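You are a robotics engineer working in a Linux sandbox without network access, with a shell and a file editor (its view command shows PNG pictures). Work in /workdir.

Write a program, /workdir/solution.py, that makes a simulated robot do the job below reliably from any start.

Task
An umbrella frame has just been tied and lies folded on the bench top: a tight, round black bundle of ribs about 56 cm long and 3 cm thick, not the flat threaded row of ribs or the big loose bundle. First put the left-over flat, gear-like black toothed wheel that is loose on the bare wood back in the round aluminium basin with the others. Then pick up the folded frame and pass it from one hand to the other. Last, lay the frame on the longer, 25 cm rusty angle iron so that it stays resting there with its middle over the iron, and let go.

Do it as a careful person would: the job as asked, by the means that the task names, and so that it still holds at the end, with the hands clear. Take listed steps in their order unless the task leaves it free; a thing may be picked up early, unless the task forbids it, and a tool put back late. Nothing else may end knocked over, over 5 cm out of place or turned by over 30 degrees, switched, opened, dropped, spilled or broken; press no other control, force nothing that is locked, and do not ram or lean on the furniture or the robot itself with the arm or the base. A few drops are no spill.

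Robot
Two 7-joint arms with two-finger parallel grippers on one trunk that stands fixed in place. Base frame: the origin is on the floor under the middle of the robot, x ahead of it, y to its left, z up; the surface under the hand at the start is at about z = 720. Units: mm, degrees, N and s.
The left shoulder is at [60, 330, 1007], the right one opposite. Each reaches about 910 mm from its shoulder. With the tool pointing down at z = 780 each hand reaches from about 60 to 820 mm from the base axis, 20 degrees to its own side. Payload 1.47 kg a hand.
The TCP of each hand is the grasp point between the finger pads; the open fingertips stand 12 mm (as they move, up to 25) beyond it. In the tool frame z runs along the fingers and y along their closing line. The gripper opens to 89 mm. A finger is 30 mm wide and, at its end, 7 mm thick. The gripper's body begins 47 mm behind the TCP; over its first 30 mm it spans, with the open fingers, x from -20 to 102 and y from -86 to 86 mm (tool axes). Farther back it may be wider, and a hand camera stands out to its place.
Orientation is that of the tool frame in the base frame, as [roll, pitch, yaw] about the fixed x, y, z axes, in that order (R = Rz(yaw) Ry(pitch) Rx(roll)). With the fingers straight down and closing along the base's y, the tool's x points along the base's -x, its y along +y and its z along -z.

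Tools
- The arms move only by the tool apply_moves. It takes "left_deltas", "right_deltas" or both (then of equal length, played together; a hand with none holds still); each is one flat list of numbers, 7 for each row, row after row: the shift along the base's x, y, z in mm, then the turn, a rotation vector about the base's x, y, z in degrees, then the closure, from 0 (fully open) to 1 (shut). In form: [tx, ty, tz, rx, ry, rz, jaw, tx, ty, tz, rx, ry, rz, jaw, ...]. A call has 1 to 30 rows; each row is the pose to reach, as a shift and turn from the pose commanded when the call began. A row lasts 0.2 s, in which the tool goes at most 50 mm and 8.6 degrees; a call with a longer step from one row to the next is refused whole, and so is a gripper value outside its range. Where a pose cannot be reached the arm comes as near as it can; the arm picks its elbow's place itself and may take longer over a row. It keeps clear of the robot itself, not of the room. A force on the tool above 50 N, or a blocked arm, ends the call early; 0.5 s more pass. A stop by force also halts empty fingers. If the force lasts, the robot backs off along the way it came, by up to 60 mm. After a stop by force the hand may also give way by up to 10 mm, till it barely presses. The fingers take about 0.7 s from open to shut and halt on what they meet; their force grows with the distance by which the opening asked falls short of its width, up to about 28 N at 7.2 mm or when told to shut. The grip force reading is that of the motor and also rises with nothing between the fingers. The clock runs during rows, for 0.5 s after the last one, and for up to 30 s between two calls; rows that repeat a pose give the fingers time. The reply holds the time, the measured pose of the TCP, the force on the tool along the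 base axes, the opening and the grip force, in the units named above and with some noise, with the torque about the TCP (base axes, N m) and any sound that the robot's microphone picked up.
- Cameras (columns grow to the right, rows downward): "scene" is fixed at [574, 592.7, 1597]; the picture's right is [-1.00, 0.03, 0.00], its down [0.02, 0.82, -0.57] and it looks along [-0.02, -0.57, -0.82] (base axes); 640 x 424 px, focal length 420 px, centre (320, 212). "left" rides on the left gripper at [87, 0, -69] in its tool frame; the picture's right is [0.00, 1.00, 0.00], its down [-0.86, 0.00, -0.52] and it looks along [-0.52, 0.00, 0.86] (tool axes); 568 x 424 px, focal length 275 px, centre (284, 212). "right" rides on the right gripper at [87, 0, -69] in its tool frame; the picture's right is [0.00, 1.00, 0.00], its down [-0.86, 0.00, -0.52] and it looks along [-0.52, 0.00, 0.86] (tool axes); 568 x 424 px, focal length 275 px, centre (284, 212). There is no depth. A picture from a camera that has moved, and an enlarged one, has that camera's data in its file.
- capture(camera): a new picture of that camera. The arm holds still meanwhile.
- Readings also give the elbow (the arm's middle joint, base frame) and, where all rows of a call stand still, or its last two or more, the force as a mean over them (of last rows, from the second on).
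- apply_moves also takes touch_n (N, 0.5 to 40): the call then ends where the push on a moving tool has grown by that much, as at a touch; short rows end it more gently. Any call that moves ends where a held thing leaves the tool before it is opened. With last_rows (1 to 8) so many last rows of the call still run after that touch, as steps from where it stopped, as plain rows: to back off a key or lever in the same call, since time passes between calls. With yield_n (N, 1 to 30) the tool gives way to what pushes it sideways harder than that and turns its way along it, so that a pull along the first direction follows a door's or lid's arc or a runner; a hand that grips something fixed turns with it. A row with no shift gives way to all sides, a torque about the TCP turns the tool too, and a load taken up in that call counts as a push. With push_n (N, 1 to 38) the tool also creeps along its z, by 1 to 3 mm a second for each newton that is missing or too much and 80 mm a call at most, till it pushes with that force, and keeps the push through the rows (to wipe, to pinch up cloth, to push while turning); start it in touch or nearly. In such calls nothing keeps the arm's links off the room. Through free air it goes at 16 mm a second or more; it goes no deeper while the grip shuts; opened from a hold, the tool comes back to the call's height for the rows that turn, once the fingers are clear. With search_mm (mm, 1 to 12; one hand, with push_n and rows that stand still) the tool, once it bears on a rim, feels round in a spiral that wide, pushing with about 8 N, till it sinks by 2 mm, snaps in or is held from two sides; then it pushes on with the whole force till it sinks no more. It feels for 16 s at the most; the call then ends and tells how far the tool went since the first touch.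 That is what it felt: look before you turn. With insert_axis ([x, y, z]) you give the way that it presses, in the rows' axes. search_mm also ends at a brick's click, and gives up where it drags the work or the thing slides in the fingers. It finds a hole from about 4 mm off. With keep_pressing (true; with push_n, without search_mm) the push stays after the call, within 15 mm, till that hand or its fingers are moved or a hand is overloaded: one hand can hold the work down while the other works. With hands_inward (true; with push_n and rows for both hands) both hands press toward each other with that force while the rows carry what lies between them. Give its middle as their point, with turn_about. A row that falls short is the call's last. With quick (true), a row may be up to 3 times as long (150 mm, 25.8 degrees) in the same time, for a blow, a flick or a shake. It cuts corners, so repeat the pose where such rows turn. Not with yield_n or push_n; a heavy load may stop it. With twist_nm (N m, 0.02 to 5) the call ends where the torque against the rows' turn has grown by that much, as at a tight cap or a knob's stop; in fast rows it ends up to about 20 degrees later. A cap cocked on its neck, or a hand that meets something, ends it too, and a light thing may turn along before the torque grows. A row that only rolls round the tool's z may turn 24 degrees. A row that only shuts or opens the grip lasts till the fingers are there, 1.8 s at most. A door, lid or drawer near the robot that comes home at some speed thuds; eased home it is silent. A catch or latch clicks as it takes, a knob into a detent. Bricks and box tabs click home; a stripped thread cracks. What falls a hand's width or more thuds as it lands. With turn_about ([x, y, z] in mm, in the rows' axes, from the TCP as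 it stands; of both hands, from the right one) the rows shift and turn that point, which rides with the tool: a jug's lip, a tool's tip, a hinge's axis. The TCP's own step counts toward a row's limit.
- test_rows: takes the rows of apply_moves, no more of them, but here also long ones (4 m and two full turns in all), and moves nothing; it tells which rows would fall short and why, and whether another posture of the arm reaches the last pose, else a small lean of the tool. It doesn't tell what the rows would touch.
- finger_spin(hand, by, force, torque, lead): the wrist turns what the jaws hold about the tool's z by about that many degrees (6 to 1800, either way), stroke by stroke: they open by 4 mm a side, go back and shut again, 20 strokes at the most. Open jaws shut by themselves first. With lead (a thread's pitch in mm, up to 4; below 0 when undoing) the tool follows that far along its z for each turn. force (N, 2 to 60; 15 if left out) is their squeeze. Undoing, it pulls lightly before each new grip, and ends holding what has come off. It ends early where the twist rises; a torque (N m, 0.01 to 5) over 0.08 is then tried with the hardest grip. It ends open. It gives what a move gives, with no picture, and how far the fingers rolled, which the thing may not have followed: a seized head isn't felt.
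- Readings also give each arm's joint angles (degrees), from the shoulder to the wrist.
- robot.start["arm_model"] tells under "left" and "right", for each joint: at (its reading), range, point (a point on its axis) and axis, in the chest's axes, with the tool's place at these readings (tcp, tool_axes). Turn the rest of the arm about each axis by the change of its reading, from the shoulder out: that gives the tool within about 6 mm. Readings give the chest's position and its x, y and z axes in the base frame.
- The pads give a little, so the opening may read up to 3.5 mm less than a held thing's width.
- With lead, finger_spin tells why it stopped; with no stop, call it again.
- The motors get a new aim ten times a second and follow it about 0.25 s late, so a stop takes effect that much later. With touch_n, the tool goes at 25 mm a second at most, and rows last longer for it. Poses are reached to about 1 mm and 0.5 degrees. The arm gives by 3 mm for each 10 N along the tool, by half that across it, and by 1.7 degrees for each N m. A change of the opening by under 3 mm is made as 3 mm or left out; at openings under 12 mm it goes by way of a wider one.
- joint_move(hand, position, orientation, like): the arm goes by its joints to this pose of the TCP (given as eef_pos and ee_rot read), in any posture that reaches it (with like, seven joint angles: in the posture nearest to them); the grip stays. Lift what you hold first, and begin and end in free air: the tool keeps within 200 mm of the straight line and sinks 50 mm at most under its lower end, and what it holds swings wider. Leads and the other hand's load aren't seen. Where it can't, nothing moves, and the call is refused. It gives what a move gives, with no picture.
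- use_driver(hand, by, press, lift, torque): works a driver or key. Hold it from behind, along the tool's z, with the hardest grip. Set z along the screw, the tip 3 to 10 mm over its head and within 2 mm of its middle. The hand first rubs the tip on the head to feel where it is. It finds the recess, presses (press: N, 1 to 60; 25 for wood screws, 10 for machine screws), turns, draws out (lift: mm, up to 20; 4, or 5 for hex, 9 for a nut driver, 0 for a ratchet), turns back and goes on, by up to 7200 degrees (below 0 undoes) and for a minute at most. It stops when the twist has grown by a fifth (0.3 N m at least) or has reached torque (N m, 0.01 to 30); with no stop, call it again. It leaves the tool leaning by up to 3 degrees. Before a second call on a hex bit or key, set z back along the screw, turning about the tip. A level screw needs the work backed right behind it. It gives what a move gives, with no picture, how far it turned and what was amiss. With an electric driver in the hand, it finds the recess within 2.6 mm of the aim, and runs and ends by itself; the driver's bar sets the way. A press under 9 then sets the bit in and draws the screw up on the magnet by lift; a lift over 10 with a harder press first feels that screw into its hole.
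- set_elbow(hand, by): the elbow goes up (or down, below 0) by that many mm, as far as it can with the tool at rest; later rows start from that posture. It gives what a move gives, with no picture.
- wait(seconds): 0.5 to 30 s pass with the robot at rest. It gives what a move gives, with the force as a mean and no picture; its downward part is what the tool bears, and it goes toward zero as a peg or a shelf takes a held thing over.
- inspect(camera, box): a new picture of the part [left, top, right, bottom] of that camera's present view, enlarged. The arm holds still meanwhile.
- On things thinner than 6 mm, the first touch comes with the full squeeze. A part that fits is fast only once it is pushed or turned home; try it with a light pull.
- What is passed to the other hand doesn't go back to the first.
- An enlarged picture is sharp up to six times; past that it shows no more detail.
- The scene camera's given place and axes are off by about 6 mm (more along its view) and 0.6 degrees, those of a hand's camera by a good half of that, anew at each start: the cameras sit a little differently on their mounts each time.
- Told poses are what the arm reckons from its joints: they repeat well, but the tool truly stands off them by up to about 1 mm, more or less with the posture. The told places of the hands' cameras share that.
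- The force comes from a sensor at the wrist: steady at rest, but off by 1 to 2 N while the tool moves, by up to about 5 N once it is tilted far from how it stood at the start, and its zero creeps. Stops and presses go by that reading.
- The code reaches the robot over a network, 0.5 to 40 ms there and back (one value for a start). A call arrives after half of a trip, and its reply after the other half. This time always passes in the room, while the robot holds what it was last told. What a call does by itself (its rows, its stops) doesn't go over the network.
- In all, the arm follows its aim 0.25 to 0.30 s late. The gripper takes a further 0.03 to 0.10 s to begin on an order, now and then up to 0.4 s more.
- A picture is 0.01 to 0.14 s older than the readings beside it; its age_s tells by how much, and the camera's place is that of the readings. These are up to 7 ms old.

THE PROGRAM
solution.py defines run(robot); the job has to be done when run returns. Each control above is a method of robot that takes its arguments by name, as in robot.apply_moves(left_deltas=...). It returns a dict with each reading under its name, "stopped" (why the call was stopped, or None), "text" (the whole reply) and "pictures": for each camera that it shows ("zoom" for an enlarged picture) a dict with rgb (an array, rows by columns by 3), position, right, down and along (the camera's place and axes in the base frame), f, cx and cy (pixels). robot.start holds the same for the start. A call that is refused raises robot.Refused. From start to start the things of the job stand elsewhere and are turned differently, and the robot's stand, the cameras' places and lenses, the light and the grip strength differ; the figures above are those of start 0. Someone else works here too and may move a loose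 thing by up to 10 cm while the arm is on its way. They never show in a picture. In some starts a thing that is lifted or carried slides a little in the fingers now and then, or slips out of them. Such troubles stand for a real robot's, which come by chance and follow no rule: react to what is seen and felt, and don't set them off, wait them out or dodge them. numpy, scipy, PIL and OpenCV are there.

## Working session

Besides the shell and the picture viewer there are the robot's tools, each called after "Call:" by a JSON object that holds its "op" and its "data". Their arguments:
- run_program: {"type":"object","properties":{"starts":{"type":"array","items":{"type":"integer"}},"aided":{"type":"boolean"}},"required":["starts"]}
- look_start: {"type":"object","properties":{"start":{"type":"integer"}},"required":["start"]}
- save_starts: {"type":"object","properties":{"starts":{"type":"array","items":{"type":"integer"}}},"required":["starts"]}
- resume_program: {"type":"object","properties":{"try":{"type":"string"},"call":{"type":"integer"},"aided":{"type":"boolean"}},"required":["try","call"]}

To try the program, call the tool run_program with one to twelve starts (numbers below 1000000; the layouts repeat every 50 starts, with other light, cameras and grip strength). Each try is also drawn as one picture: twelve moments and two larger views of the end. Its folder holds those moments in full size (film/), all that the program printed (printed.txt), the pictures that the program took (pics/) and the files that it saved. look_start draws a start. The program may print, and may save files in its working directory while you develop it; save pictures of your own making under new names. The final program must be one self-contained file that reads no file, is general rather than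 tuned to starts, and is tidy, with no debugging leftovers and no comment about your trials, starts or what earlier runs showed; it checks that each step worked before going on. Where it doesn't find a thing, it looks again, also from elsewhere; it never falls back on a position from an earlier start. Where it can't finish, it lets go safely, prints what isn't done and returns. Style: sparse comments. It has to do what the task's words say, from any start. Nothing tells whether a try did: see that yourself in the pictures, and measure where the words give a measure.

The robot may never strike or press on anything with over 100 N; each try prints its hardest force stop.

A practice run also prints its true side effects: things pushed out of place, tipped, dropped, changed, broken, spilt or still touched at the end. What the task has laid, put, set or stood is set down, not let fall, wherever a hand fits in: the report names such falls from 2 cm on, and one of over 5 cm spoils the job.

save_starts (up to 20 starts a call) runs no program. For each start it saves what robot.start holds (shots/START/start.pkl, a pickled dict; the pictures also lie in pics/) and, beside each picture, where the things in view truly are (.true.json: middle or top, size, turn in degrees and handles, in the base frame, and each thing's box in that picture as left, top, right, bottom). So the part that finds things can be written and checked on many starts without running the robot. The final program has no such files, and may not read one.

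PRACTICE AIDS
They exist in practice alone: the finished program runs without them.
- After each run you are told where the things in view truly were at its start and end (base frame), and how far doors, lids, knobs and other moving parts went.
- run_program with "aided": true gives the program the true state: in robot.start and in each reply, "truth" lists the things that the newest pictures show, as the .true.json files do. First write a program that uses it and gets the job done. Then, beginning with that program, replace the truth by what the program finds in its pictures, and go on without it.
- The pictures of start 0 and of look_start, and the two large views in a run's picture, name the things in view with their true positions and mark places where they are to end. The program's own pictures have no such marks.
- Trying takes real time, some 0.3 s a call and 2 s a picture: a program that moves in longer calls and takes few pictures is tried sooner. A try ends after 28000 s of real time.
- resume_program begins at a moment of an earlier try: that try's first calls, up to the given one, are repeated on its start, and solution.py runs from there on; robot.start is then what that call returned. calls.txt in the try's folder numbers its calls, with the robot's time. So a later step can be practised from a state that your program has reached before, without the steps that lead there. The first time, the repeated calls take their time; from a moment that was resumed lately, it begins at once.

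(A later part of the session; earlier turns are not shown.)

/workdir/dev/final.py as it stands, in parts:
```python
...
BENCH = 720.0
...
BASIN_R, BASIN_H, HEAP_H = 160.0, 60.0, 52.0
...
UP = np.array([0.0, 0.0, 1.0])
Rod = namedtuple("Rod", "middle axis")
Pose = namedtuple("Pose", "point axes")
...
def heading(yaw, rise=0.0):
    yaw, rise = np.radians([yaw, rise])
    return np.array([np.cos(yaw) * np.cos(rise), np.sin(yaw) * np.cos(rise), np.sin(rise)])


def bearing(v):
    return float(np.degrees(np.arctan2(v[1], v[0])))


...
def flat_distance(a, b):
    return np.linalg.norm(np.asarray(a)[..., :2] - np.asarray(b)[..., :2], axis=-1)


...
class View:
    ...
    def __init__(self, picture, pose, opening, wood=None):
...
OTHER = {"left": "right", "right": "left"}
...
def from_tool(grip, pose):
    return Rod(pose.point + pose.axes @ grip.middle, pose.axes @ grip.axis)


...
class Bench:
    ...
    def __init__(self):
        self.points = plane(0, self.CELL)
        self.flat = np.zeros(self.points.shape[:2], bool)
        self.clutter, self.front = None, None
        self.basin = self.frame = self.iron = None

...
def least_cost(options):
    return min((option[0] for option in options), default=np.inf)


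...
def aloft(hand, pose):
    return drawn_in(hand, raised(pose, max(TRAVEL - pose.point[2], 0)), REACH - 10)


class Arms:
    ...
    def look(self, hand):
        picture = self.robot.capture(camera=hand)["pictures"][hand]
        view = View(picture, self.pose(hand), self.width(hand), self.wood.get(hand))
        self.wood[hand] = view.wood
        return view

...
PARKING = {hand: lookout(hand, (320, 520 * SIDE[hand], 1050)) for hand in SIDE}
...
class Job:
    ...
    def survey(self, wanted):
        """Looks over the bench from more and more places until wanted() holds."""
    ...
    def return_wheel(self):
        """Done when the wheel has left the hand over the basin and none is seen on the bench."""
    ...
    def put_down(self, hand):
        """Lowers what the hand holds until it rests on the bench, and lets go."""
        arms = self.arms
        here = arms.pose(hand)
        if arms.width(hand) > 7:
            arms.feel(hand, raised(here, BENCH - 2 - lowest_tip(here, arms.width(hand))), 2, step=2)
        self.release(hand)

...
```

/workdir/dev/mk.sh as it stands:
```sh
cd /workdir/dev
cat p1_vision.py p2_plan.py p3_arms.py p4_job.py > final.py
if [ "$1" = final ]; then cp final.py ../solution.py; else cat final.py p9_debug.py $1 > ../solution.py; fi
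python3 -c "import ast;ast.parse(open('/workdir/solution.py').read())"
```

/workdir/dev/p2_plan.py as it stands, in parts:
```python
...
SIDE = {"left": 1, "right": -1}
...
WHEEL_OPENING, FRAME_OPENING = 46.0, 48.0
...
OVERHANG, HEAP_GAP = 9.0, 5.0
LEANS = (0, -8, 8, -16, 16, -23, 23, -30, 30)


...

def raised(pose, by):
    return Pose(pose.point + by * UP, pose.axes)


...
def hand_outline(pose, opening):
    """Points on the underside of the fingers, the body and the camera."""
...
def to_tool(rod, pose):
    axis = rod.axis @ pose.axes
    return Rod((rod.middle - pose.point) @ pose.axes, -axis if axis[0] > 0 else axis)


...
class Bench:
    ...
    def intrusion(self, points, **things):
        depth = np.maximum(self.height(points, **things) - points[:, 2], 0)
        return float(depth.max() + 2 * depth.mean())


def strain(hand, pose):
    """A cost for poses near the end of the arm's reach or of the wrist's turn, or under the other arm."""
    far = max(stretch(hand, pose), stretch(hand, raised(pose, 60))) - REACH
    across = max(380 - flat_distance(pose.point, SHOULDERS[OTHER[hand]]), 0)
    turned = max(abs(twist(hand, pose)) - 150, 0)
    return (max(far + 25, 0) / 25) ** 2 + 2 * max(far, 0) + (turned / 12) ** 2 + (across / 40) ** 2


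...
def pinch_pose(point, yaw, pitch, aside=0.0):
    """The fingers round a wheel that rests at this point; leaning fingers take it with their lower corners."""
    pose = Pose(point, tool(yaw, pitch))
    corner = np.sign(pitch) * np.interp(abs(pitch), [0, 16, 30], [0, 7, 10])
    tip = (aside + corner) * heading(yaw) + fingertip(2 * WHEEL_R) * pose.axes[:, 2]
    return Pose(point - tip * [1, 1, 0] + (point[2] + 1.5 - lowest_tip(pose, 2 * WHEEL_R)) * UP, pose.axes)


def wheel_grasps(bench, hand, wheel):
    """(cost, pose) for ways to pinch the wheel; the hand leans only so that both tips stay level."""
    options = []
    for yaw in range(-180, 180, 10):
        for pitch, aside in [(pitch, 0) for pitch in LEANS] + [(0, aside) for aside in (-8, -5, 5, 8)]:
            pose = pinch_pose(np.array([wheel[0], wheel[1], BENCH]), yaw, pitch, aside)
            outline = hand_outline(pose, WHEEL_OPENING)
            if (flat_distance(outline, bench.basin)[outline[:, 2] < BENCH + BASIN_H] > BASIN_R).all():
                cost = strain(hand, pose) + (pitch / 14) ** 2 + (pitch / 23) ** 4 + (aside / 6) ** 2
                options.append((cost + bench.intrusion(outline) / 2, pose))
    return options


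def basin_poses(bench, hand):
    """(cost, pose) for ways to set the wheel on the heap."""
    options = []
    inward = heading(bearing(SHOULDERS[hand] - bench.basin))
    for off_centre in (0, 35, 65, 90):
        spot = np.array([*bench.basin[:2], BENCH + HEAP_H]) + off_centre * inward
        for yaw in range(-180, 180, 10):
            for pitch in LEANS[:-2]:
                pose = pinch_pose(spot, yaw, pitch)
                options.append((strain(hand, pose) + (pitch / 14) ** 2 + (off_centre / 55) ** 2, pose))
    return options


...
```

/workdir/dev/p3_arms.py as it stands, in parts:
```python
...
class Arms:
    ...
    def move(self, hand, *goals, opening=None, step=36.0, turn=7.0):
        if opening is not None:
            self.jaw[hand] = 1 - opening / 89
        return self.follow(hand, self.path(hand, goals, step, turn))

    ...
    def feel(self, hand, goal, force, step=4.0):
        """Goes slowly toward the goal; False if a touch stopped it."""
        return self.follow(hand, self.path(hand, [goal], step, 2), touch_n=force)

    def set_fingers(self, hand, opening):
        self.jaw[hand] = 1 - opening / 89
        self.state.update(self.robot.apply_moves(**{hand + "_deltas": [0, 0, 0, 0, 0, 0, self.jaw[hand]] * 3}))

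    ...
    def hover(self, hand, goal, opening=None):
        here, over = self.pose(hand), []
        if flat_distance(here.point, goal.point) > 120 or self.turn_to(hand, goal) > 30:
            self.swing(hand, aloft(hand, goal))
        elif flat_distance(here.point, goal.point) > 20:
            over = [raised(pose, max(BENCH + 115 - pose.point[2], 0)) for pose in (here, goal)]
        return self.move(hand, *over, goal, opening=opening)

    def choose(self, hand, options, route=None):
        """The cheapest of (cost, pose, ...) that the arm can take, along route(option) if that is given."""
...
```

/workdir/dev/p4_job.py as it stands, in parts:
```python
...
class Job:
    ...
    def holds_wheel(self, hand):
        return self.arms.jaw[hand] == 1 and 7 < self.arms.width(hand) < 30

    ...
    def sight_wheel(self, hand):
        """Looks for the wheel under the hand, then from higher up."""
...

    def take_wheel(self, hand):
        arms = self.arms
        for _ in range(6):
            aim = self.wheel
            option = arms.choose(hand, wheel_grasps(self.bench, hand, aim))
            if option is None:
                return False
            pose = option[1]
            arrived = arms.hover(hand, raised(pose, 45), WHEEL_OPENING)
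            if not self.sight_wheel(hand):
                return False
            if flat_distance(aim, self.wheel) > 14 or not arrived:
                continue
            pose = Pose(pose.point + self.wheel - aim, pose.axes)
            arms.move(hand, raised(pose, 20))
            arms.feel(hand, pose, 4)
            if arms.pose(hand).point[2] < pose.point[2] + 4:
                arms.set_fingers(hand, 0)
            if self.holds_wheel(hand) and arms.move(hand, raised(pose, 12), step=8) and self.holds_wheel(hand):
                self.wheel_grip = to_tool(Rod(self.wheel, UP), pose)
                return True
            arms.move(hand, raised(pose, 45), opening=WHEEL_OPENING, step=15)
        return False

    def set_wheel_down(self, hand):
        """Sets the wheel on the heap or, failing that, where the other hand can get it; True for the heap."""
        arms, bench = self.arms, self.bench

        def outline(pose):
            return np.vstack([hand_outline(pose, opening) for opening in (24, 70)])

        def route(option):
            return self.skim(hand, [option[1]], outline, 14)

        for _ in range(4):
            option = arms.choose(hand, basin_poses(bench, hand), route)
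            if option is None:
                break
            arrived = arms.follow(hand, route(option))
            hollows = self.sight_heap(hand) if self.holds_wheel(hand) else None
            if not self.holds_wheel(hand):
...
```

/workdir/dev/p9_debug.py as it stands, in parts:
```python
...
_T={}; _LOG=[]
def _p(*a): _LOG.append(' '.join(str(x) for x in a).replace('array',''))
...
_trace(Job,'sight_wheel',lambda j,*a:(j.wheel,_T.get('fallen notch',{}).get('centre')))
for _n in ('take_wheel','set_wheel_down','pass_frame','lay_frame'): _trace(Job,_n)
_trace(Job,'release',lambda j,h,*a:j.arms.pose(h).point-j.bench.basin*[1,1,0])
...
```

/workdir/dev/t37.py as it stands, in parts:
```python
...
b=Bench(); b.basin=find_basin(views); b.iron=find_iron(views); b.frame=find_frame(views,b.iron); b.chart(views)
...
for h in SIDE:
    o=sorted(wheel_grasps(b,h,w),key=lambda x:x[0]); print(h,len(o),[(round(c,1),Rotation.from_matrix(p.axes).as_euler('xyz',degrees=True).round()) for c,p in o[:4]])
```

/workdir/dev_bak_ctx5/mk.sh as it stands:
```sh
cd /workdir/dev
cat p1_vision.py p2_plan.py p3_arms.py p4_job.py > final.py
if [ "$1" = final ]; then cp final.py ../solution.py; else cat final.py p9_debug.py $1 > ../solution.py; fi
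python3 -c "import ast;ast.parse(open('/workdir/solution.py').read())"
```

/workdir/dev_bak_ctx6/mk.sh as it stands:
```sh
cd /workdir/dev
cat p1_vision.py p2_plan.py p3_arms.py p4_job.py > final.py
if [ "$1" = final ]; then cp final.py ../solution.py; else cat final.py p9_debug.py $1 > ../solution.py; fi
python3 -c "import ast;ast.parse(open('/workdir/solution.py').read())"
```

```bash
cd /workdir/dev; python3 - <<'E'
import re
p=open('p2_plan.py').read()
old=p[p.index('def wheel_grasps'):p.index('def basin_poses')]
new='''def wheel_grasps(bench, hand, wheel):
    """(cost, pose, None) for ways to pinch the wheel from above; the hand leans only so that both tips stay level.

    Near the basin also (cost, pose, outward) for ways to reach in under its rim.
    """
    point, options = np.array([wheel[0], wheel[1], BENCH]), []
    for yaw in range(-180, 180, 10):
        for pitch, aside in [(pitch, 0) for pitch in LEANS] + [(0, aside) for aside in (-8, -5, 5, 8)]:
            pose = pinch_pose(point, yaw, pitch, aside)
            outline = hand_outline(pose, WHEEL_OPENING)
            if (flat_distance(outline, bench.basin)[outline[:, 2] < BENCH + BASIN_H] > BASIN_R).all():
                cost = strain(hand, pose) + (pitch / 14) ** 2 + (pitch / 23) ** 4 + (aside / 6) ** 2
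                options.append((cost + bench.intrusion(outline) / 2, pose, None))
    if flat_distance(wheel, bench.basin) < BASIN_R + 25:
        for swing in range(-40, 41, 10):
            yaw = bearing(bench.basin - point) + swing
            pose, outward = pinch_pose(point, yaw, -UNDER_LEAN, 4), -70 * heading(yaw)
            outside = shifted(pose, outward)
            cost = 8 + (swing / 12) ** 2 + strain(hand, pose) + strain(hand, outside)
            options.append((cost + bench.intrusion(hand_outline(outside, WHEEL_OPENING)) / 2, pose, outward))
    return options


'''
p=p.replace(old,new)
p=p.replace('''def raised(pose, by):
    return Pose(pose.point + by * UP, pose.axes)
''','''def shifted(pose, by):
    return Pose(pose.point + by, pose.axes)


def raised(pose, by):
    return shifted(pose, by * UP)
''')
p=p.replace("LEANS = (0, -8, 8, -16, 16, -23, 23, -30, 30)\n","LEANS, UNDER_LEAN = (0, -8, 8, -16, 16, -23, 23, -30, 30), 50\n")
open('p2_plan.py','w').write(p)
p=open('p4_job.py').read()
old=p[p.index('    def take_wheel'):p.index('    def set_wheel_down')]
new='''    def take_wheel(self, hand):
        arms = self.arms
        for _ in range(7):
            aim = self.wheel
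            option = arms.choose(hand, wheel_grasps(self.bench, hand, aim))
            if option is None:
                return False
            _, pose, outward = option
            arrived = arms.hover(hand, raised(pose if outward is None else shifted(pose, outward), 45), WHEEL_OPENING)
            if not self.sight_wheel(hand):
                return False
            if flat_distance(aim, self.wheel) > 14 or not arrived:
                continue
            pose = shifted(pose, self.wheel - aim)
            if outward is not None:
                self.draw_out(hand, pose, outward)
                continue
            arms.move(hand, raised(pose, 20))
            arms.feel(hand, pose, 4)
            if arms.pose(hand).point[2] < pose.point[2] + 4:
                arms.set_fingers(hand, 0)
            if self.holds_wheel(hand) and arms.move(hand, raised(pose, 12), step=8) and self.holds_wheel(hand):
                self.wheel_grip = to_tool(Rod(self.wheel, UP), pose)
                return True
            arms.move(hand, raised(pose, 45), opening=WHEEL_OPENING, step=15)
        return False

    def draw_out(self, hand, pose, outward):
        """Reaches in under the basin's rim and slides the wheel out to where it can be taken from above."""
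        arms, outside = self.arms, shifted(pose, outward)
        arms.move(hand, raised(outside, 20))
        if arms.feel(hand, outside, 4):
            arms.feel(hand, pose, 3)
            arms.set_fingers(hand, 0)
            arms.move(hand, outside, step=10)
            if self.holds_wheel(hand):
                self.wheel = self.wheel + outward
            arms.set_fingers(hand, WHEEL_OPENING)
        arms.move(hand, raised(outside, 45))

'''
p=p.replace(old,new)
open('p4_job.py','w').write(p)
d=open('p9_debug.py').read()
d=d.replace("for _n in ('take_wheel',","for _n in ('draw_out','take_wheel',")
open('p9_debug.py','w').write(d)
E
grep -n "Pose(pose.point + \|Pose(here.point [+-] " p2_plan.py p3_arms.py p4_job.py
sh mk.sh; cat >> t37.py <<'E'
for r in (135,150,165,175,184,190,200):
    w=b.basin+r*heading(-112)
    for h in SIDE:
        o=sorted(wheel_grasps(b,h,w),key=lambda x:x[0]); print(r,h,len(o),[(round(c,1),Rotation.from_matrix(p.axes).as_euler('xyz',degrees=True).round()[1:]) for c,p,_ in o[:2]], round(min([c for c,p,u in o if u is None],default=0),1))
E
sed -i 's/for c,p in o\[:4\]/for c,p,_ in o[:4]/' t37.py; python3 t37.py | tail -16
```

```text
p2_plan.py:20:    return Pose(pose.point + by, pose.axes)
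p2_plan.py:36:    return Pose(pose.point + max(stretch(hand, pose) - reach, 0) * inward, pose.axes)
p2_plan.py:95:    return Pose(pose.point + max(short, 0) / pose.axes[2, 2] * pose.axes[:, 2], pose.axes)
p3_arms.py:85:                pose = Pose(here.point + part * (goal.point - here.point), tool(*(angles[0] + part * change)))
p3_arms.py:119:        self.move(hand, Pose(here.point - by * here.axes[:, 2], here.axes), opening=opening, step=10)
p4_job.py:219:            arms.move(hand, Pose(here.point + aside * here.axes[:, 1], here.axes), step=20)
p4_job.py:275:            pose = Pose(pose.point + pinch_point(now)[1] * pose.axes[:, 1], pose.axes @ turned)
p4_job.py:336:            beside = Pose(pose.point + away + 150 * UP, pose.axes)
p4_job.py:346:                arms.move(giver, raised(here, 60), Pose(here.point - away + 200 * UP, here.axes))
left 9 [(8.0, array([180., -50.,  69.])), (8.7, array([180., -50.,  59.])), (8.7, array([180., -50.,  79.])), (10.8, array([180., -50.,  89.]))]
right 9 [(8.0, array([180., -50.,  69.])), (8.7, array([180., -50.,  59.])), (8.7, array([180., -50.,  79.])), (10.8, array([180., -50.,  89.]))]
135 left 9 [(8.0, array([-50.,  68.])), (8.7, array([-50.,  58.]))] 0
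135 right 9 [(8.0, array([-50.,  68.])), (8.7, array([-50.,  58.]))] 0
150 left 9 [(8.0, array([-50.,  68.])), (8.7, array([-50.,  58.]))] 0
150 right 9 [(8.0, array([-50.,  68.])), (8.7, array([-50.,  58.]))] 0
165 left 9 [(8.0, array([-50.,  68.])), (8.7, array([-50.,  78.]))] 0
165 right 9 [(8.0, array([-50.,  68.])), (8.7, array([-50.,  78.]))] 0
175 left 27 [(8.0, array([-50.,  68.])), (8.7, array([-50.,  78.]))] 25.7
175 right 27 [(8.0, array([-50.,  68.])), (8.7, array([-50.,  78.]))] 25.7
184 left 74 [(8.0, array([-50.,  68.])), (8.6, array([ 0., 70.]))] 8.6
184 right 74 [(8.0, array([-50.,  68.])), (8.6, array([ 0., 70.]))] 8.6
190 left 106 [(1.5, array([ -16., -110.])), (1.8, array([   0., -110.]))] 1.5
190 right 106 [(1.8, array([ 0., 70.])), (1.9, array([   0., -110.]))] 1.8
200 left 182 [(0.0, array([   0., -120.])), (0.0, array([   0., -110.]))] 0.0
200 right 182 [(0.0, array([ 0., 60.])), (0.0, array([ 0., 70.]))] 0.0
```

Call:
{"op": "run_program", "data": {"starts": [37], "aided": true}}

```text
start 37: the program ran to its end; ended at 141 s after 79 calls; force stops 0; side effects: none; picture: runs/039_start37/film.png
truly, at the start (base frame, mm): fallen notch middle [597.0, 83.0, 726.0], turned -24.0 degrees; aluminium basin middle [600.0, 298.0, 750.0], turned -90.0 degrees; folded umbrella frame middle [440.0, -120.0, 733.0], turned -90.0 degrees; angle iron rest middle [715.0, -10.0, 734.0], turned 103.0 degrees; threaded umbrella rib middle [337.0, 222.0, 722.0], turned 95.0 degrees; threaded umbrella rib middle [332.0, 222.0, 722.0], turned 95.0 degrees; threaded umbrella rib middle [327.0, 221.0, 722.0], turned 95.0 degrees; stretcher middle [325.0, 366.0, 724.0], turned to -0.0 degrees (shut 0.0, open 165.0); threaded umbrella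 rib middle [322.0, 221.0, 722.0], turned 95.0 degrees; stretcher middle [320.0, 365.0, 724.0], turned to -0.0 degrees (shut 0.0, open 165.0); threaded umbrella rib middle [317.0, 220.0, 722.0], turned 95.0 degrees; stretcher middle [315.0, 365.0, 724.0], turned to -0.0 degrees (shut 0.0, open 165.0); stretcher middle [310.0, 364.0, 724.0], turned to -0.0 degrees (shut 0.0, open 165.0); threaded umbrella rib middle [313.0, 220.0, 722.0], turned 95.0 degrees; stretcher middle [305.0, 364.0, 724.0], turned to -0.0 degrees (shut 0.0, open 165.0); threaded umbrella rib middle [308.0, 219.0, 722.0], turned 95.0 degrees
truly, at the end (base frame, mm): fallen notch middle [592.0, 202.0, 776.0], turned -30.0 degrees; aluminium basin middle [600.0, 298.0, 750.0], turned -90.0 degrees; folded umbrella frame middle [701.0, -7.0, 760.0], turned -177.0 degrees; angle iron rest middle [715.0, -10.0, 734.0], turned 103.0 degrees; threaded umbrella rib middle [337.0, 222.0, 722.0], turned 95.0 degrees; yellow long-shanked nippers middle [425.0, 376.0, 725.0], turned -107.0 degrees; threaded umbrella rib middle [332.0, 222.0, 722.0], turned 95.0 degrees; threaded umbrella rib middle [327.0, 221.0, 722.0], turned 95.0 degrees; threaded umbrella rib middle [322.0, 221.0, 722.0], turned 95.0 degrees; threaded umbrella rib middle [317.0, 220.0, 722.0], turned 95.0 degrees; threaded umbrella rib middle [313.0, 220.0, 722.0], turned 95.0 degrees; threaded umbrella rib middle [308.0, 219.0, 722.0], turned 95.0 degrees; threaded umbrella rib middle [303.0, 219.0, 722.0], turned 95.0 degrees; handle of the yellow long-shanked nippers middle [394.0, 381.0, 725.0], turned to 15.0 degrees (shut 0.0, open 15.0)
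truly, parts that move: stretcher turns from 0 (shut) to 165 (open) degrees: -0 at the start, -0 to -0 on the way, -0 at the end; stretcher turns from 0 (shut) to 165 (open) degrees: -0 at the start, -0 to -0 on the way, -0 at the end; stretcher turns from 0 (shut) to 165 (open) degrees: -0 at the start, -0 to -0 on the way, -0 at the end; stretcher turns from 0 (shut) to 165 (open) degrees: -0 at the start, -0 to -0 on the way, -0 at the end; stretcher turns from 0 (shut) to 165 (open) degrees: -0 at the start, -0 to -0 on the way, -0 at the end; handle of the yellow long-shanked nippers turns from 0 (shut) to 15 (open) degrees: 15 at the start, 15 to 15 on the way, 15 at the end; spare end of the tie wire of the set turns from -130 (shut) to 130 (open) degrees: 0 at the start, 0 to 0 on the way, -0 at the end; spare end of the tie wire of the set turns from -130 (shut) to 130 (open) degrees: 0 at the start, 0 to 0 on the way, -0 at the end
END across 13.0 along 6.1 z 760 skew -10 tilt 6 wheel r 96 z 776
```

```bash
cd /workdir; head -24 runs/039_start37/log.txt | cut -c1-220
```

```text
#8 t7 survey (fn) -> True (wheel [594.3  82.2 726.5] basin [592. 296. 780.] frame Rod([ 440.3 -120.7  733.1] y90.6 e0.0) iron Rod([713.9 -10.3 748. ] y103.2 e0.0) front 252.00)
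#9 t14 choose (left) -> (0.00 Pose([594.3  82.2 746.4] [-180.    0. -130.]) None) 
#11 t17 hover (left Pose([594.3  82.2 791.4] [-180.    0. -130.]) 46.00) -> True [  25.   35.   -1.   98.    1.   46. -105.]
#12 t17 sight_wheel (left) -> True (([594.7,  79.7, 726.5]), [597.0, 83.0, 726.0])
#15 t22 set_fingers (left 0) -> None 23.6
#16 t23 take_wheel (left) -> True 
#17 t23 choose (left fn) -> (0.00 Pose([592.  296.  798.4] [-180.    0. -130.])) 
hollows [594. 296. 780.] 424 ('50.8', ([-71.5,  -8.5,  13.5])) median 54.1
hollows [594. 296. 780.] 462 ('49.3', ([ -8.5, -94. ,  13.5])) median 53.2
#24 t31 choose (left) -> (49.33081 Pose([585.5 202.  803.4] [-180.    0. -130.])) 
#27 t37 set_fingers (left 34) -> None 33.6
#30 t41 release (left) -> True [ -5.2 -94.7 855.4]
#30 t41 set_wheel_down (left) -> True 
#39 t50 survey (fn) -> True (wheel None basin [592. 296. 780.] frame Rod([ 439.9 -120.6  733.1] y90.6 e-0.0) iron Rod([714.  -10.4 748. ] y103.1 e0.0) front 252.00)
#39 t50 choose (left) -> (0.00 Pose([439.2 -50.6 746.9] [180.   0.  91.])) 
#39 t50 choose (right) -> (2.08 Pose([ 300. -350. 1080.] [-180.   10. -121.])) 
#42 t69 hover (left Pose([439.2 -50.6 791.9] [180.   0.  91.]) 48.00) -> True [ 46.  26.  -2. 112.   1.  41. 135.]
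#47 t74 set_fingers (left 0) -> None 25.9
#47 t74 take_frame (left True) -> True (Rod([ 441.2 -118.8  733.1] y90.5 e-0.0) Rod([-68.9   0.   14.2] y-180.0 e0.2) ((440.00 -120.00 733.00) -90.00 0 (720.00 746.00)))
#48 t76 carry (left Rod([ 440.9 -118.8  795. ] y-90.0 e0.0)) -> True (([ 45.,  25.,  -0., 112.,   0.,  43., 136.]), 25.9)
#48 t76 choose (right) -> (1.54 Pose([ 300. -350. 1080.] [-180.   20. -122.])) 
#50 t77 measure_grip (left view) -> Rod([ 440.9 -114.3  794.8] y-90.0 e-0.2) (Rod([-64.2   0.   13.3] y-180.0 e0.1) ((440.00 -120.00 794.00) -90.00 0 (779.00 809.00)))
#54 t86 set_fingers (right 0) -> None 25.6
#55 t87 set_fingers (left 60.00) -> None 60.0
```

View /workdir/runs/039_start37/film.png

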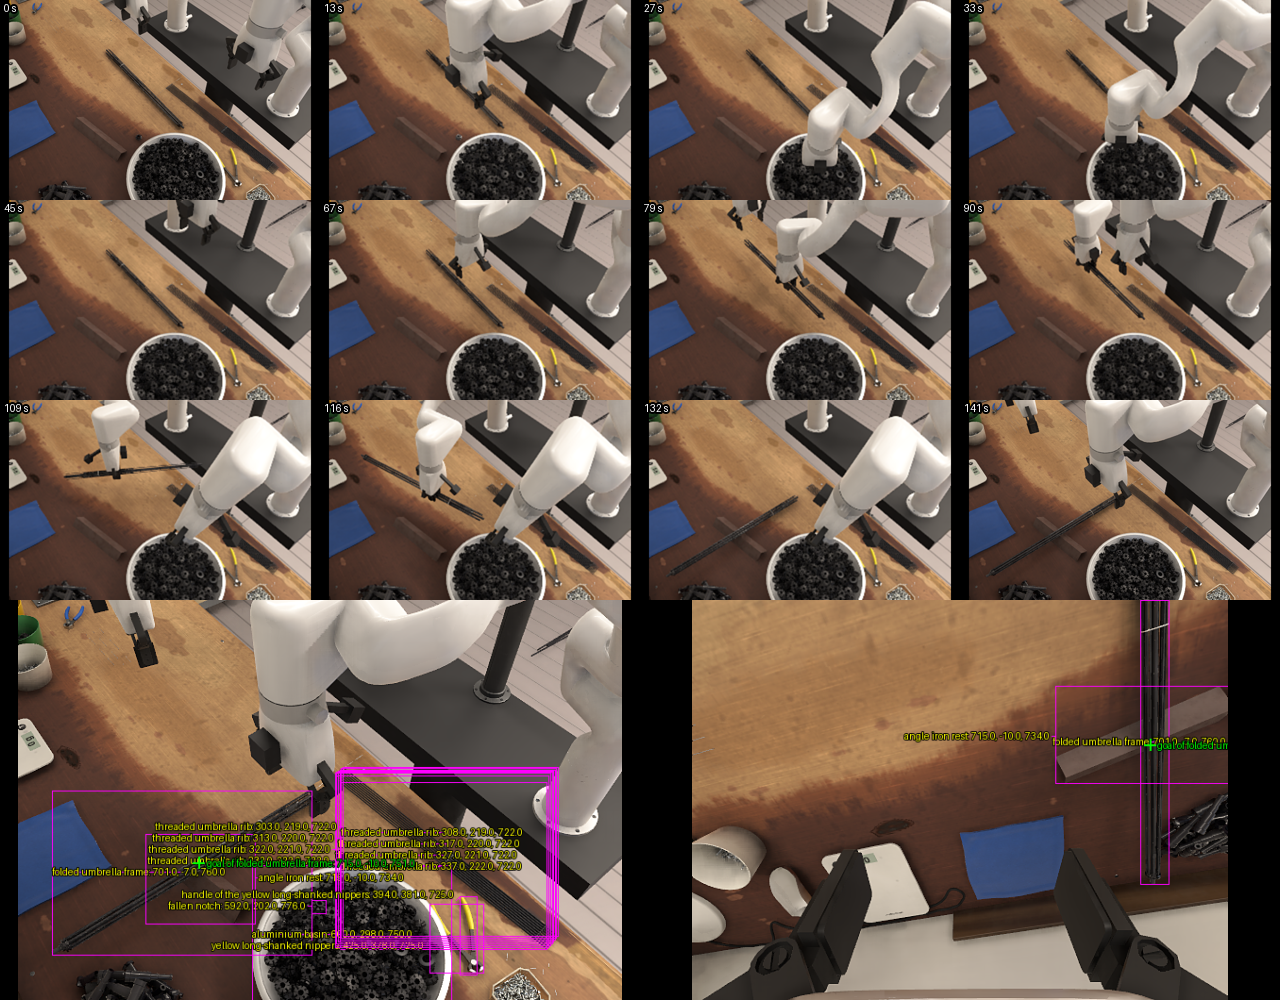

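```bash
cd /workdir; cat > solution.py <<'E'
def run(robot):
    s = robot.start
    print(sorted(s.keys()))
    print(s["stopped"], s["left_eef_pos"], s["left_grip_width"], s["left_wrist_force"])
    print(s["text"][:900])
    for k in range(2):
        r = robot.capture(camera="left")
        print([t for t in r.get("truth", []) if t["name"] == "fallen notch"])
        r = robot.wait(seconds=1)
        print(r["left_grip_width"])
E
```

```text
(no output)
```

Call:
{"op": "resume_program", "data": {"try": "038_start37", "call": 16, "aided": true}}

```text
start 37: the program ran to its end; ended at 26 s after 4 calls; force stops 0; side effects: none; picture: runs/040_start37/film.png
truly, at the start (base frame, mm): fallen notch middle [597.0, 83.0, 726.0], turned -24.0 degrees; aluminium basin middle [600.0, 298.0, 750.0], turned -90.0 degrees; folded umbrella frame middle [440.0, -120.0, 733.0], turned -90.0 degrees; angle iron rest middle [715.0, -10.0, 734.0], turned 103.0 degrees; threaded umbrella rib middle [337.0, 222.0, 722.0], turned 95.0 degrees; threaded umbrella rib middle [332.0, 222.0, 722.0], turned 95.0 degrees; threaded umbrella rib middle [327.0, 221.0, 722.0], turned 95.0 degrees; stretcher middle [325.0, 366.0, 724.0], turned to -0.0 degrees (shut 0.0, open 165.0); threaded umbrella rib middle [322.0, 221.0, 722.0], turned 95.0 degrees; stretcher middle [320.0, 365.0, 724.0], turned to -0.0 degrees (shut 0.0, open 165.0); threaded umbrella rib middle [317.0, 220.0, 722.0], turned 95.0 degrees; stretcher middle [315.0, 365.0, 724.0], turned to -0.0 degrees (shut 0.0, open 165.0); stretcher middle [310.0, 364.0, 724.0], turned to -0.0 degrees (shut 0.0, open 165.0); threaded umbrella rib middle [313.0, 220.0, 722.0], turned 95.0 degrees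; stretcher middle [305.0, 364.0, 724.0], turned to -0.0 degrees (shut 0.0, open 165.0); threaded umbrella rib middle [308.0, 219.0, 722.0], turned 95.0 degrees
truly, at the end (base frame, mm): fallen notch middle [543.0, 166.0, 726.0], turned -19.0 degrees; aluminium basin middle [600.0, 298.0, 750.0], turned -90.0 degrees; folded umbrella frame middle [440.0, -120.0, 733.0], turned -90.0 degrees; angle iron rest middle [715.0, -10.0, 734.0], turned 103.0 degrees; threaded umbrella rib middle [337.0, 222.0, 722.0], turned 95.0 degrees; threaded umbrella rib middle [332.0, 222.0, 722.0], turned 95.0 degrees; threaded umbrella rib middle [327.0, 221.0, 722.0], turned 95.0 degrees; threaded umbrella rib middle [322.0, 221.0, 722.0], turned 95.0 degrees; threaded umbrella rib middle [317.0, 220.0, 722.0], turned 95.0 degrees; threaded umbrella rib middle [313.0, 220.0, 722.0], turned 95.0 degrees; threaded umbrella rib middle [308.0, 219.0, 722.0], turned 95.0 degrees; threaded umbrella rib middle [303.0, 219.0, 722.0], turned 95.0 degrees; yellow long-shanked nippers middle [425.0, 376.0, 725.0], turned -107.0 degrees; handle of the yellow long-shanked nippers middle [394.0, 381.0, 725.0], turned to 15.0 degrees (shut 0.0, open 15.0); stretcher middle [325.0, 366.0, 724.0], turned to -0.0 degrees (shut 0.0, open 165.0); stretcher middle [320.0, 365.0, 724.0], turned to -0.0 degrees (shut 0.0, open 165.0)
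truly, parts that move: stretcher turns from 0 (shut) to 165 (open) degrees: -0 at the start, -0 to -0 on the way, -0 at the end; stretcher turns from 0 (shut) to 165 (open) degrees: -0 at the start, -0 to -0 on the way, -0 at the end; stretcher turns from 0 (shut) to 165 (open) degrees: -0 at the start, -0 to -0 on the way, -0 at the end; stretcher turns from 0 (shut) to 165 (open) degrees: -0 at the start, -0 to -0 on the way, -0 at the end; stretcher turns from 0 (shut) to 165 (open) degrees: -0 at the start, -0 to -0 on the way, -0 at the end; handle of the yellow long-shanked nippers turns from 0 (shut) to 15 (open) degrees: 15 at the start, 15 to 15 on the way, 15 at the end
['arm_model', 'chest axes', 'chest position', 'clock', "left joints allow a turn about the tool's z of", 'left_ee_rot', 'left_eef_pos', 'left_elbow', 'left_grip_width', 'left_gripper_force', 'left_joint angles', 'left_wrist_force', 'left_wrist_torque', 'pictures', 'right_ee_rot', 'right_eef_pos', 'right_elbow', 'right_grip_width', 'right_gripper_force', 'right_joint angles', 'right_wrist_force', 'right_wrist_torque', 'stopped', 'text', 'truth']
None [592.3, 84.8, 791.9] 45.6 [0.4, -0.2, 0.1]
clock: 22.7
left_eef_pos: [592.3, 84.8, 791.9]
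left_ee_rot: [-180.0, 0.0, -120.0]
left_wrist_force: [0.4, -0.2, 0.1]
left_wrist_torque: [0.02, 0.06, 0.0]
left_grip_width: 45.6
left_gripper_force: 0.1
left_joint angles: [24.0, 34.4, 0.8, 99.3, -0.6, 46.3, -94.9]
left_elbow: [250.0, 244.0, 1218.8]
right_eef_pos: [321.2, -519.5, 1050.4]
right_ee_rot: [179.9, -0.1, 124.0]
right_wrist_force: [-0.1, -0.2, -0.1]
right_wrist_torque: [0.04, -0.03, -0.01]
right_grip_width: 88.8
right_gripper_force: 0.1
right_joint angles: [-34.9, -30.6, -0.9, 131.5, -0.3, 79.1, -159.6]
right_elbow: [-26.1, -271.1, 1286.0]
left joints allow a turn about the tool's z of: [110.0, -300.0]
chest position: [-0.0, -0.0, 1007.1]
chest axes: [[1.0, 0.0, 0.0], [0.0, 1.0, 0.0], [0.0, 0.0, 1.0]]
[{'name': 'fallen notch', 'centre': [543.0, 166.0, 726.0], 'size': [24.0, 24.0, 13.0], 'yaw': -19.0, 'tilt': 0, 'foot_top_z': [720.0, 733.0]}]
45.6
[{'name': 'fallen notch', 'centre': [543.0, 166.0, 726.0], 'size': [24.0, 24.0, 13.0], 'yaw': -19.0, 'tilt': 0, 'foot_top_z': [720.0, 733.0]}]
45.6
```

```bash
cd /workdir/dev; cat > e_res.py <<'E'
# dev only: make Arms work after resume_program
_ai=Arms.__init__
def _ai2(self,robot):
    _ai(self,robot)
    for h in SIDE:
        m=robot.start['arm_model'][h]
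        if np.abs(np.array(m['at'])-robot.start[h+'_joint angles']).max()>1:
            _p('model is of the first start',h,m['tcp'],m['tool_axes'])
            self.first_poses[h]=Pose(np.array(m['tcp'])+robot.start['chest position'],np.array(m['tool_axes']).T)
Arms.__init__=_ai2
E
sh mk.sh e_res.py
```

```text
(no output)
```

Call:
{"op": "resume_program", "data": {"try": "038_start37", "call": 16, "aided": true}}

```text
start 37: the program ran to its end; ended at 198 s after 94 calls; force stops 0; side effects: none; picture: runs/041_start37/film.png
truly, at the start (base frame, mm): fallen notch middle [597.0, 83.0, 726.0], turned -24.0 degrees; aluminium basin middle [600.0, 298.0, 750.0], turned -90.0 degrees; folded umbrella frame middle [440.0, -120.0, 733.0], turned -90.0 degrees; angle iron rest middle [715.0, -10.0, 734.0], turned 103.0 degrees; threaded umbrella rib middle [337.0, 222.0, 722.0], turned 95.0 degrees; threaded umbrella rib middle [332.0, 222.0, 722.0], turned 95.0 degrees; threaded umbrella rib middle [327.0, 221.0, 722.0], turned 95.0 degrees; stretcher middle [325.0, 366.0, 724.0], turned to -0.0 degrees (shut 0.0, open 165.0); threaded umbrella rib middle [322.0, 221.0, 722.0], turned 95.0 degrees; stretcher middle [320.0, 365.0, 724.0], turned to -0.0 degrees (shut 0.0, open 165.0); threaded umbrella rib middle [317.0, 220.0, 722.0], turned 95.0 degrees; stretcher middle [315.0, 365.0, 724.0], turned to -0.0 degrees (shut 0.0, open 165.0); stretcher middle [310.0, 364.0, 724.0], turned to -0.0 degrees (shut 0.0, open 165.0); threaded umbrella rib middle [313.0, 220.0, 722.0], turned 95.0 degrees; stretcher middle [305.0, 364.0, 724.0], turned to -0.0 degrees (shut 0.0, open 165.0); threaded umbrella rib middle [308.0, 219.0, 722.0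], turned 95.0 degrees
truly, at the end (base frame, mm): fallen notch middle [661.0, 348.0, 781.0], turned -42.0 degrees; aluminium basin middle [600.0, 298.0, 750.0], turned -90.0 degrees; folded umbrella frame middle [703.0, -5.0, 760.0], turned -177.0 degrees; angle iron rest middle [715.0, -10.0, 734.0], turned 103.0 degrees; threaded umbrella rib middle [337.0, 222.0, 722.0], turned 95.0 degrees; yellow long-shanked nippers middle [425.0, 376.0, 725.0], turned -107.0 degrees; threaded umbrella rib middle [332.0, 222.0, 722.0], turned 95.0 degrees; threaded umbrella rib middle [327.0, 221.0, 722.0], turned 95.0 degrees; threaded umbrella rib middle [322.0, 221.0, 722.0], turned 95.0 degrees; threaded umbrella rib middle [317.0, 220.0, 722.0], turned 95.0 degrees; threaded umbrella rib middle [313.0, 220.0, 722.0], turned 95.0 degrees; threaded umbrella rib middle [308.0, 219.0, 722.0], turned 95.0 degrees; threaded umbrella rib middle [303.0, 219.0, 722.0], turned 95.0 degrees; handle of the yellow long-shanked nippers middle [394.0, 381.0, 725.0], turned to 15.0 degrees (shut 0.0, open 15.0)
truly, parts that move: stretcher turns from 0 (shut) to 165 (open) degrees: -0 at the start, -0 to -0 on the way, -0 at the end; stretcher turns from 0 (shut) to 165 (open) degrees: -0 at the start, -0 to -0 on the way, -0 at the end; stretcher turns from 0 (shut) to 165 (open) degrees: -0 at the start, -0 to -0 on the way, -0 at the end; stretcher turns from 0 (shut) to 165 (open) degrees: -0 at the start, -0 to -0 on the way, -0 at the end; stretcher turns from 0 (shut) to 165 (open) degrees: -0 at the start, -0 to -0 on the way, -0 at the end; handle of the yellow long-shanked nippers turns from 0 (shut) to 15 (open) degrees: 15 at the start, 15 to 15 on the way, 15 at the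 end; parts scale tare button slides from 0 (shut) to 2 (open) mm: -0 at the start, -0 to -0 on the way, -0 at the end; stretcher turns from 0 (shut) to 165 (open) degrees: -0 at the start, -0 to -0 on the way, -0 at the end
END across 10.6 along 7.6 z 760 skew -10 tilt 6 wheel r 79 z 781
```

```bash
cd /workdir; head -34 runs/041_start37/log.txt | cut -c1-220; ls runs/041_start37/pics | head -40 | tr '\n' ' '
```

```text
model is of the first start left [363.2, 286.7, 83.7] [[-1.0, -0.0009, 0.001], [-0.0009, 1.0, -0.0006], [-0.001, -0.0006, -1.0]]
model is of the first start right [446.8, -120.0, 49.0] [[-1.0, -0.0003, 0.0], [-0.0003, 1.0, -0.0004], [0.0, -0.0004, -1.0]]
#3 t27 set_fingers (left 89) -> None 88.8
#14 t40 survey (fn) -> True (wheel [537.1 166.6 726.5] basin [592. 296. 780.] frame Rod([ 439.3 -120.9  733.4] y90.6 e-0.0) iron Rod([712.9  -9.7 748. ] y103.3 e0.0) front 252.00)
#15 t47 choose (left) -> (8.00 Pose([532.  154.5 749. ] [180. -50.  67.]) [-27.3 -64.4  -0. ]) 
#17 t56 hover (left Pose([504.6  90.1 794. ] [180. -50.  67.]) 46.00) -> True [ 47.  37.  -1. 103. -47.  73. 142.]
#18 t56 sight_wheel (left) -> True (([540.6, 166.3, 726.5]), [543.0, 166.0, 726.0])
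#22 t64 set_fingers (left 0) -> None 23.2
#24 t68 set_fingers (left 46.00) -> None 46.0
#25 t69 draw_out (left Pose([535.5 154.3 749. ] [180. -50.  67.]) [-27.3 -64.4  -0. ]) -> None 
#25 t69 choose (left) -> (0.00 Pose([513.3 101.9 746.4] [-180.    0.   70.]) None) 
#26 t72 hover (left Pose([513.3 101.9 791.4] [-180.    0.   70.]) 46.00) -> True [ 15.  22.  12. 120.  -7.  38. 101.]
#27 t72 sight_wheel (left) -> True (([514.4, 109. , 726.5]), [514.0, 103.0, 726.0])
#30 t76 set_fingers (left 0) -> None 23.6
#31 t77 take_wheel (left) -> True 
#32 t77 choose (left fn) -> (0.00 Pose([592.  296.  798.4] [-180.    0.   70.])) 
hollows [596. 298. 780.] 477 ('51.3', ([ 0.5, 27.5, 13.5])) median 54.3
hollows [596. 298. 780.] 442 ('50.8', ([63.5, 54.5, 13.5])) median 53.9
#39 t85 choose (left) -> (50.83451 Pose([659.5 352.5 803.4] [180.   0.  70.])) 
#42 t92 set_fingers (left 34) -> None 33.6
#45 t95 release (left) -> True [ 66.8  56.4 854.2]
#45 t95 set_wheel_down (left) -> True 
#54 t108 survey (fn) -> True (wheel None basin [592. 296. 780.] frame Rod([ 440.3 -120.6  733.1] y90.6 e0.0) iron Rod([714.  -10.4 748. ] y103.1 e0.0) front 252.00)
#54 t108 choose (left) -> (0.00 Pose([439.5 -50.7 746.9] [180.  -0.  91.])) 
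#54 t108 choose (right) -> (2.07 Pose([ 300. -350. 1080.] [ 180.   10. -121.])) 
#57 t127 hover (left Pose([439.5 -50.7 791.9] [180.  -0.  91.]) 48.00) -> True [ 46.  27.  -1. 112.   1.  41. 135.]
#62 t132 set_fingers (left 0) -> None 25.9
#62 t132 take_frame (left True) -> True (Rod([ 441.3 -118.8  733.1] y90.5 e0.0) Rod([-68.4   0.   14.5] y-180.0 e0.2) ((440.00 -120.00 733.00) -90.00 0 (720.00 746.00)))
#63 t134 carry (left Rod([ 441.  -118.8  795. ] y-90.0 e0.0)) -> True (([ 46.,  25.,  -2., 112.,   0.,  44., 135.]), 25.9)
#63 t134 choose (right) -> (1.58 Pose([ 300. -350. 1080.] [-180.   20. -121.])) 
#65 t135 measure_grip (left view) -> Rod([ 441.4 -115.5  794.9] y-89.9 e-0.2) (Rod([-65.2   0.   13.6] y-180.0 e0.0) ((441.00 -120.00 794.00) -90.00 0 (779.00 809.00)))
#69 t143 set_fingers (right 0) -> None 25.6
#70 t144 set_fingers (left 60.00) -> None 60.0
#71 t147 pass_frame (left) -> True 
027_left.json 027_left.png 028_right.json 028_right.png 032_left.json 032_left.png 033_right.json 033_right.png 037_left.json 037_left.png 038_right.json 038_right.png 044_left.json 044_left.png 055_left.json 055_left.png 065_left.json 065_left.png 067_left.json 067_left.png 069_left.json 069_left.png 082_left.json 082_left.png 083_right.json 083_right.png 087_left.json 087_left.png 088_right.json 088_right.png 094_left.json 094_left.png 095_right.json 095_right.png 102_right.json 102_right.png 120_left.json 120_left.png 123_left.json 123_left.png 
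```

```bash
cd /workdir/dev; cat > e_under.py <<'E'
# dev only: tuck the wheel under the basin's rim, then do the job
import random
DEPTHS=(128,136,144,155,168,180)
def _tuck(j):
    arms,bench=j.arms,j.bench
    random.seed(int(sum(_S.start['left_eef_pos'])*10))
    j.survey(lambda: j.wheel is not None and bench.frame and bench.iron)
    c=np.array([*_T['aluminium basin']['centre'][:2],BENCH])
    az0=bearing(j.wheel-c)
    hand=min(SIDE,key=lambda h:least_cost(wheel_grasps(bench,h,j.wheel))+(h=='right')*3)
    arms.swing(OTHER[hand],PARKING[OTHER[hand]])
    j.take_wheel(hand)
    cands=[]
    for az in range(-160,-40,5):
        p=pinch_pose(c+215*heading(az),az+180,-50,0)
        cands.append((strain(hand,p)+bench.intrusion(hand_outline(p,46))+random.uniform(0,6)+abs(az-az0)/15,az))
    az=min(cands)[1]; spot=c+215*heading(az); r=random.choice(DEPTHS)
    here=arms.pose(hand); w=from_tool(j.wheel_grip,here).middle
    goal=shifted(here,(spot-w)*[1,1,0])
    arms.move(hand,raised(here,70),raised(goal,70),goal); j.put_down(hand)
    p=pinch_pose(spot,az+180,-50,-3)
    arms.swing(hand,aloft(hand,p)); arms.move(hand,raised(p,45),opening=46); arms.look(hand)
    w=np.array([*_T['fallen notch']['centre'][:2],BENCH]); az=bearing(w-c)
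    p=pinch_pose(w,az+180,-50,-3)
    arms.move(hand,raised(p,20)); arms.feel(hand,p,4); arms.set_fingers(hand,0)
    deep=max(r,150)
    arms.feel(hand,raised(shifted(p,c+deep*heading(az)-w),.5),4); arms.set_fingers(hand,46); arms.move(hand,raised(p,1))
    if r<deep:
        arms.set_fingers(hand,0)
        q=pinch_pose(c+(r+12)*heading(az),az+180,-50,4)
        arms.feel(hand,q,2,step=2); arms.move(hand,raised(p,1))
    arms.move(hand,raised(p,45),opening=89); arms.look(hand)
    w=_T['fallen notch']['centre']
    m='TUCKED want %d got r %.0f az %.0f basin %s'%(r,flat_distance(w,c),bearing(w-c),np.array(_T['aluminium basin']['centre'])-c); _p(m); print(m)
_jr2=Job.run
def _run2(self):
    _tuck(self); arms=self.arms
    self.__init__(arms.robot); self.arms=arms
    try: self.return_wheel()
    finally:
        w,b=_T['fallen notch'],_T['aluminium basin']; print('wheel r %.0f z %.0f'%(flat_distance(w['centre'],b['centre']),w['centre'][2]))
Job.run=_run2
E
sh mk.sh e_under.py
```

```text
(no output)
```

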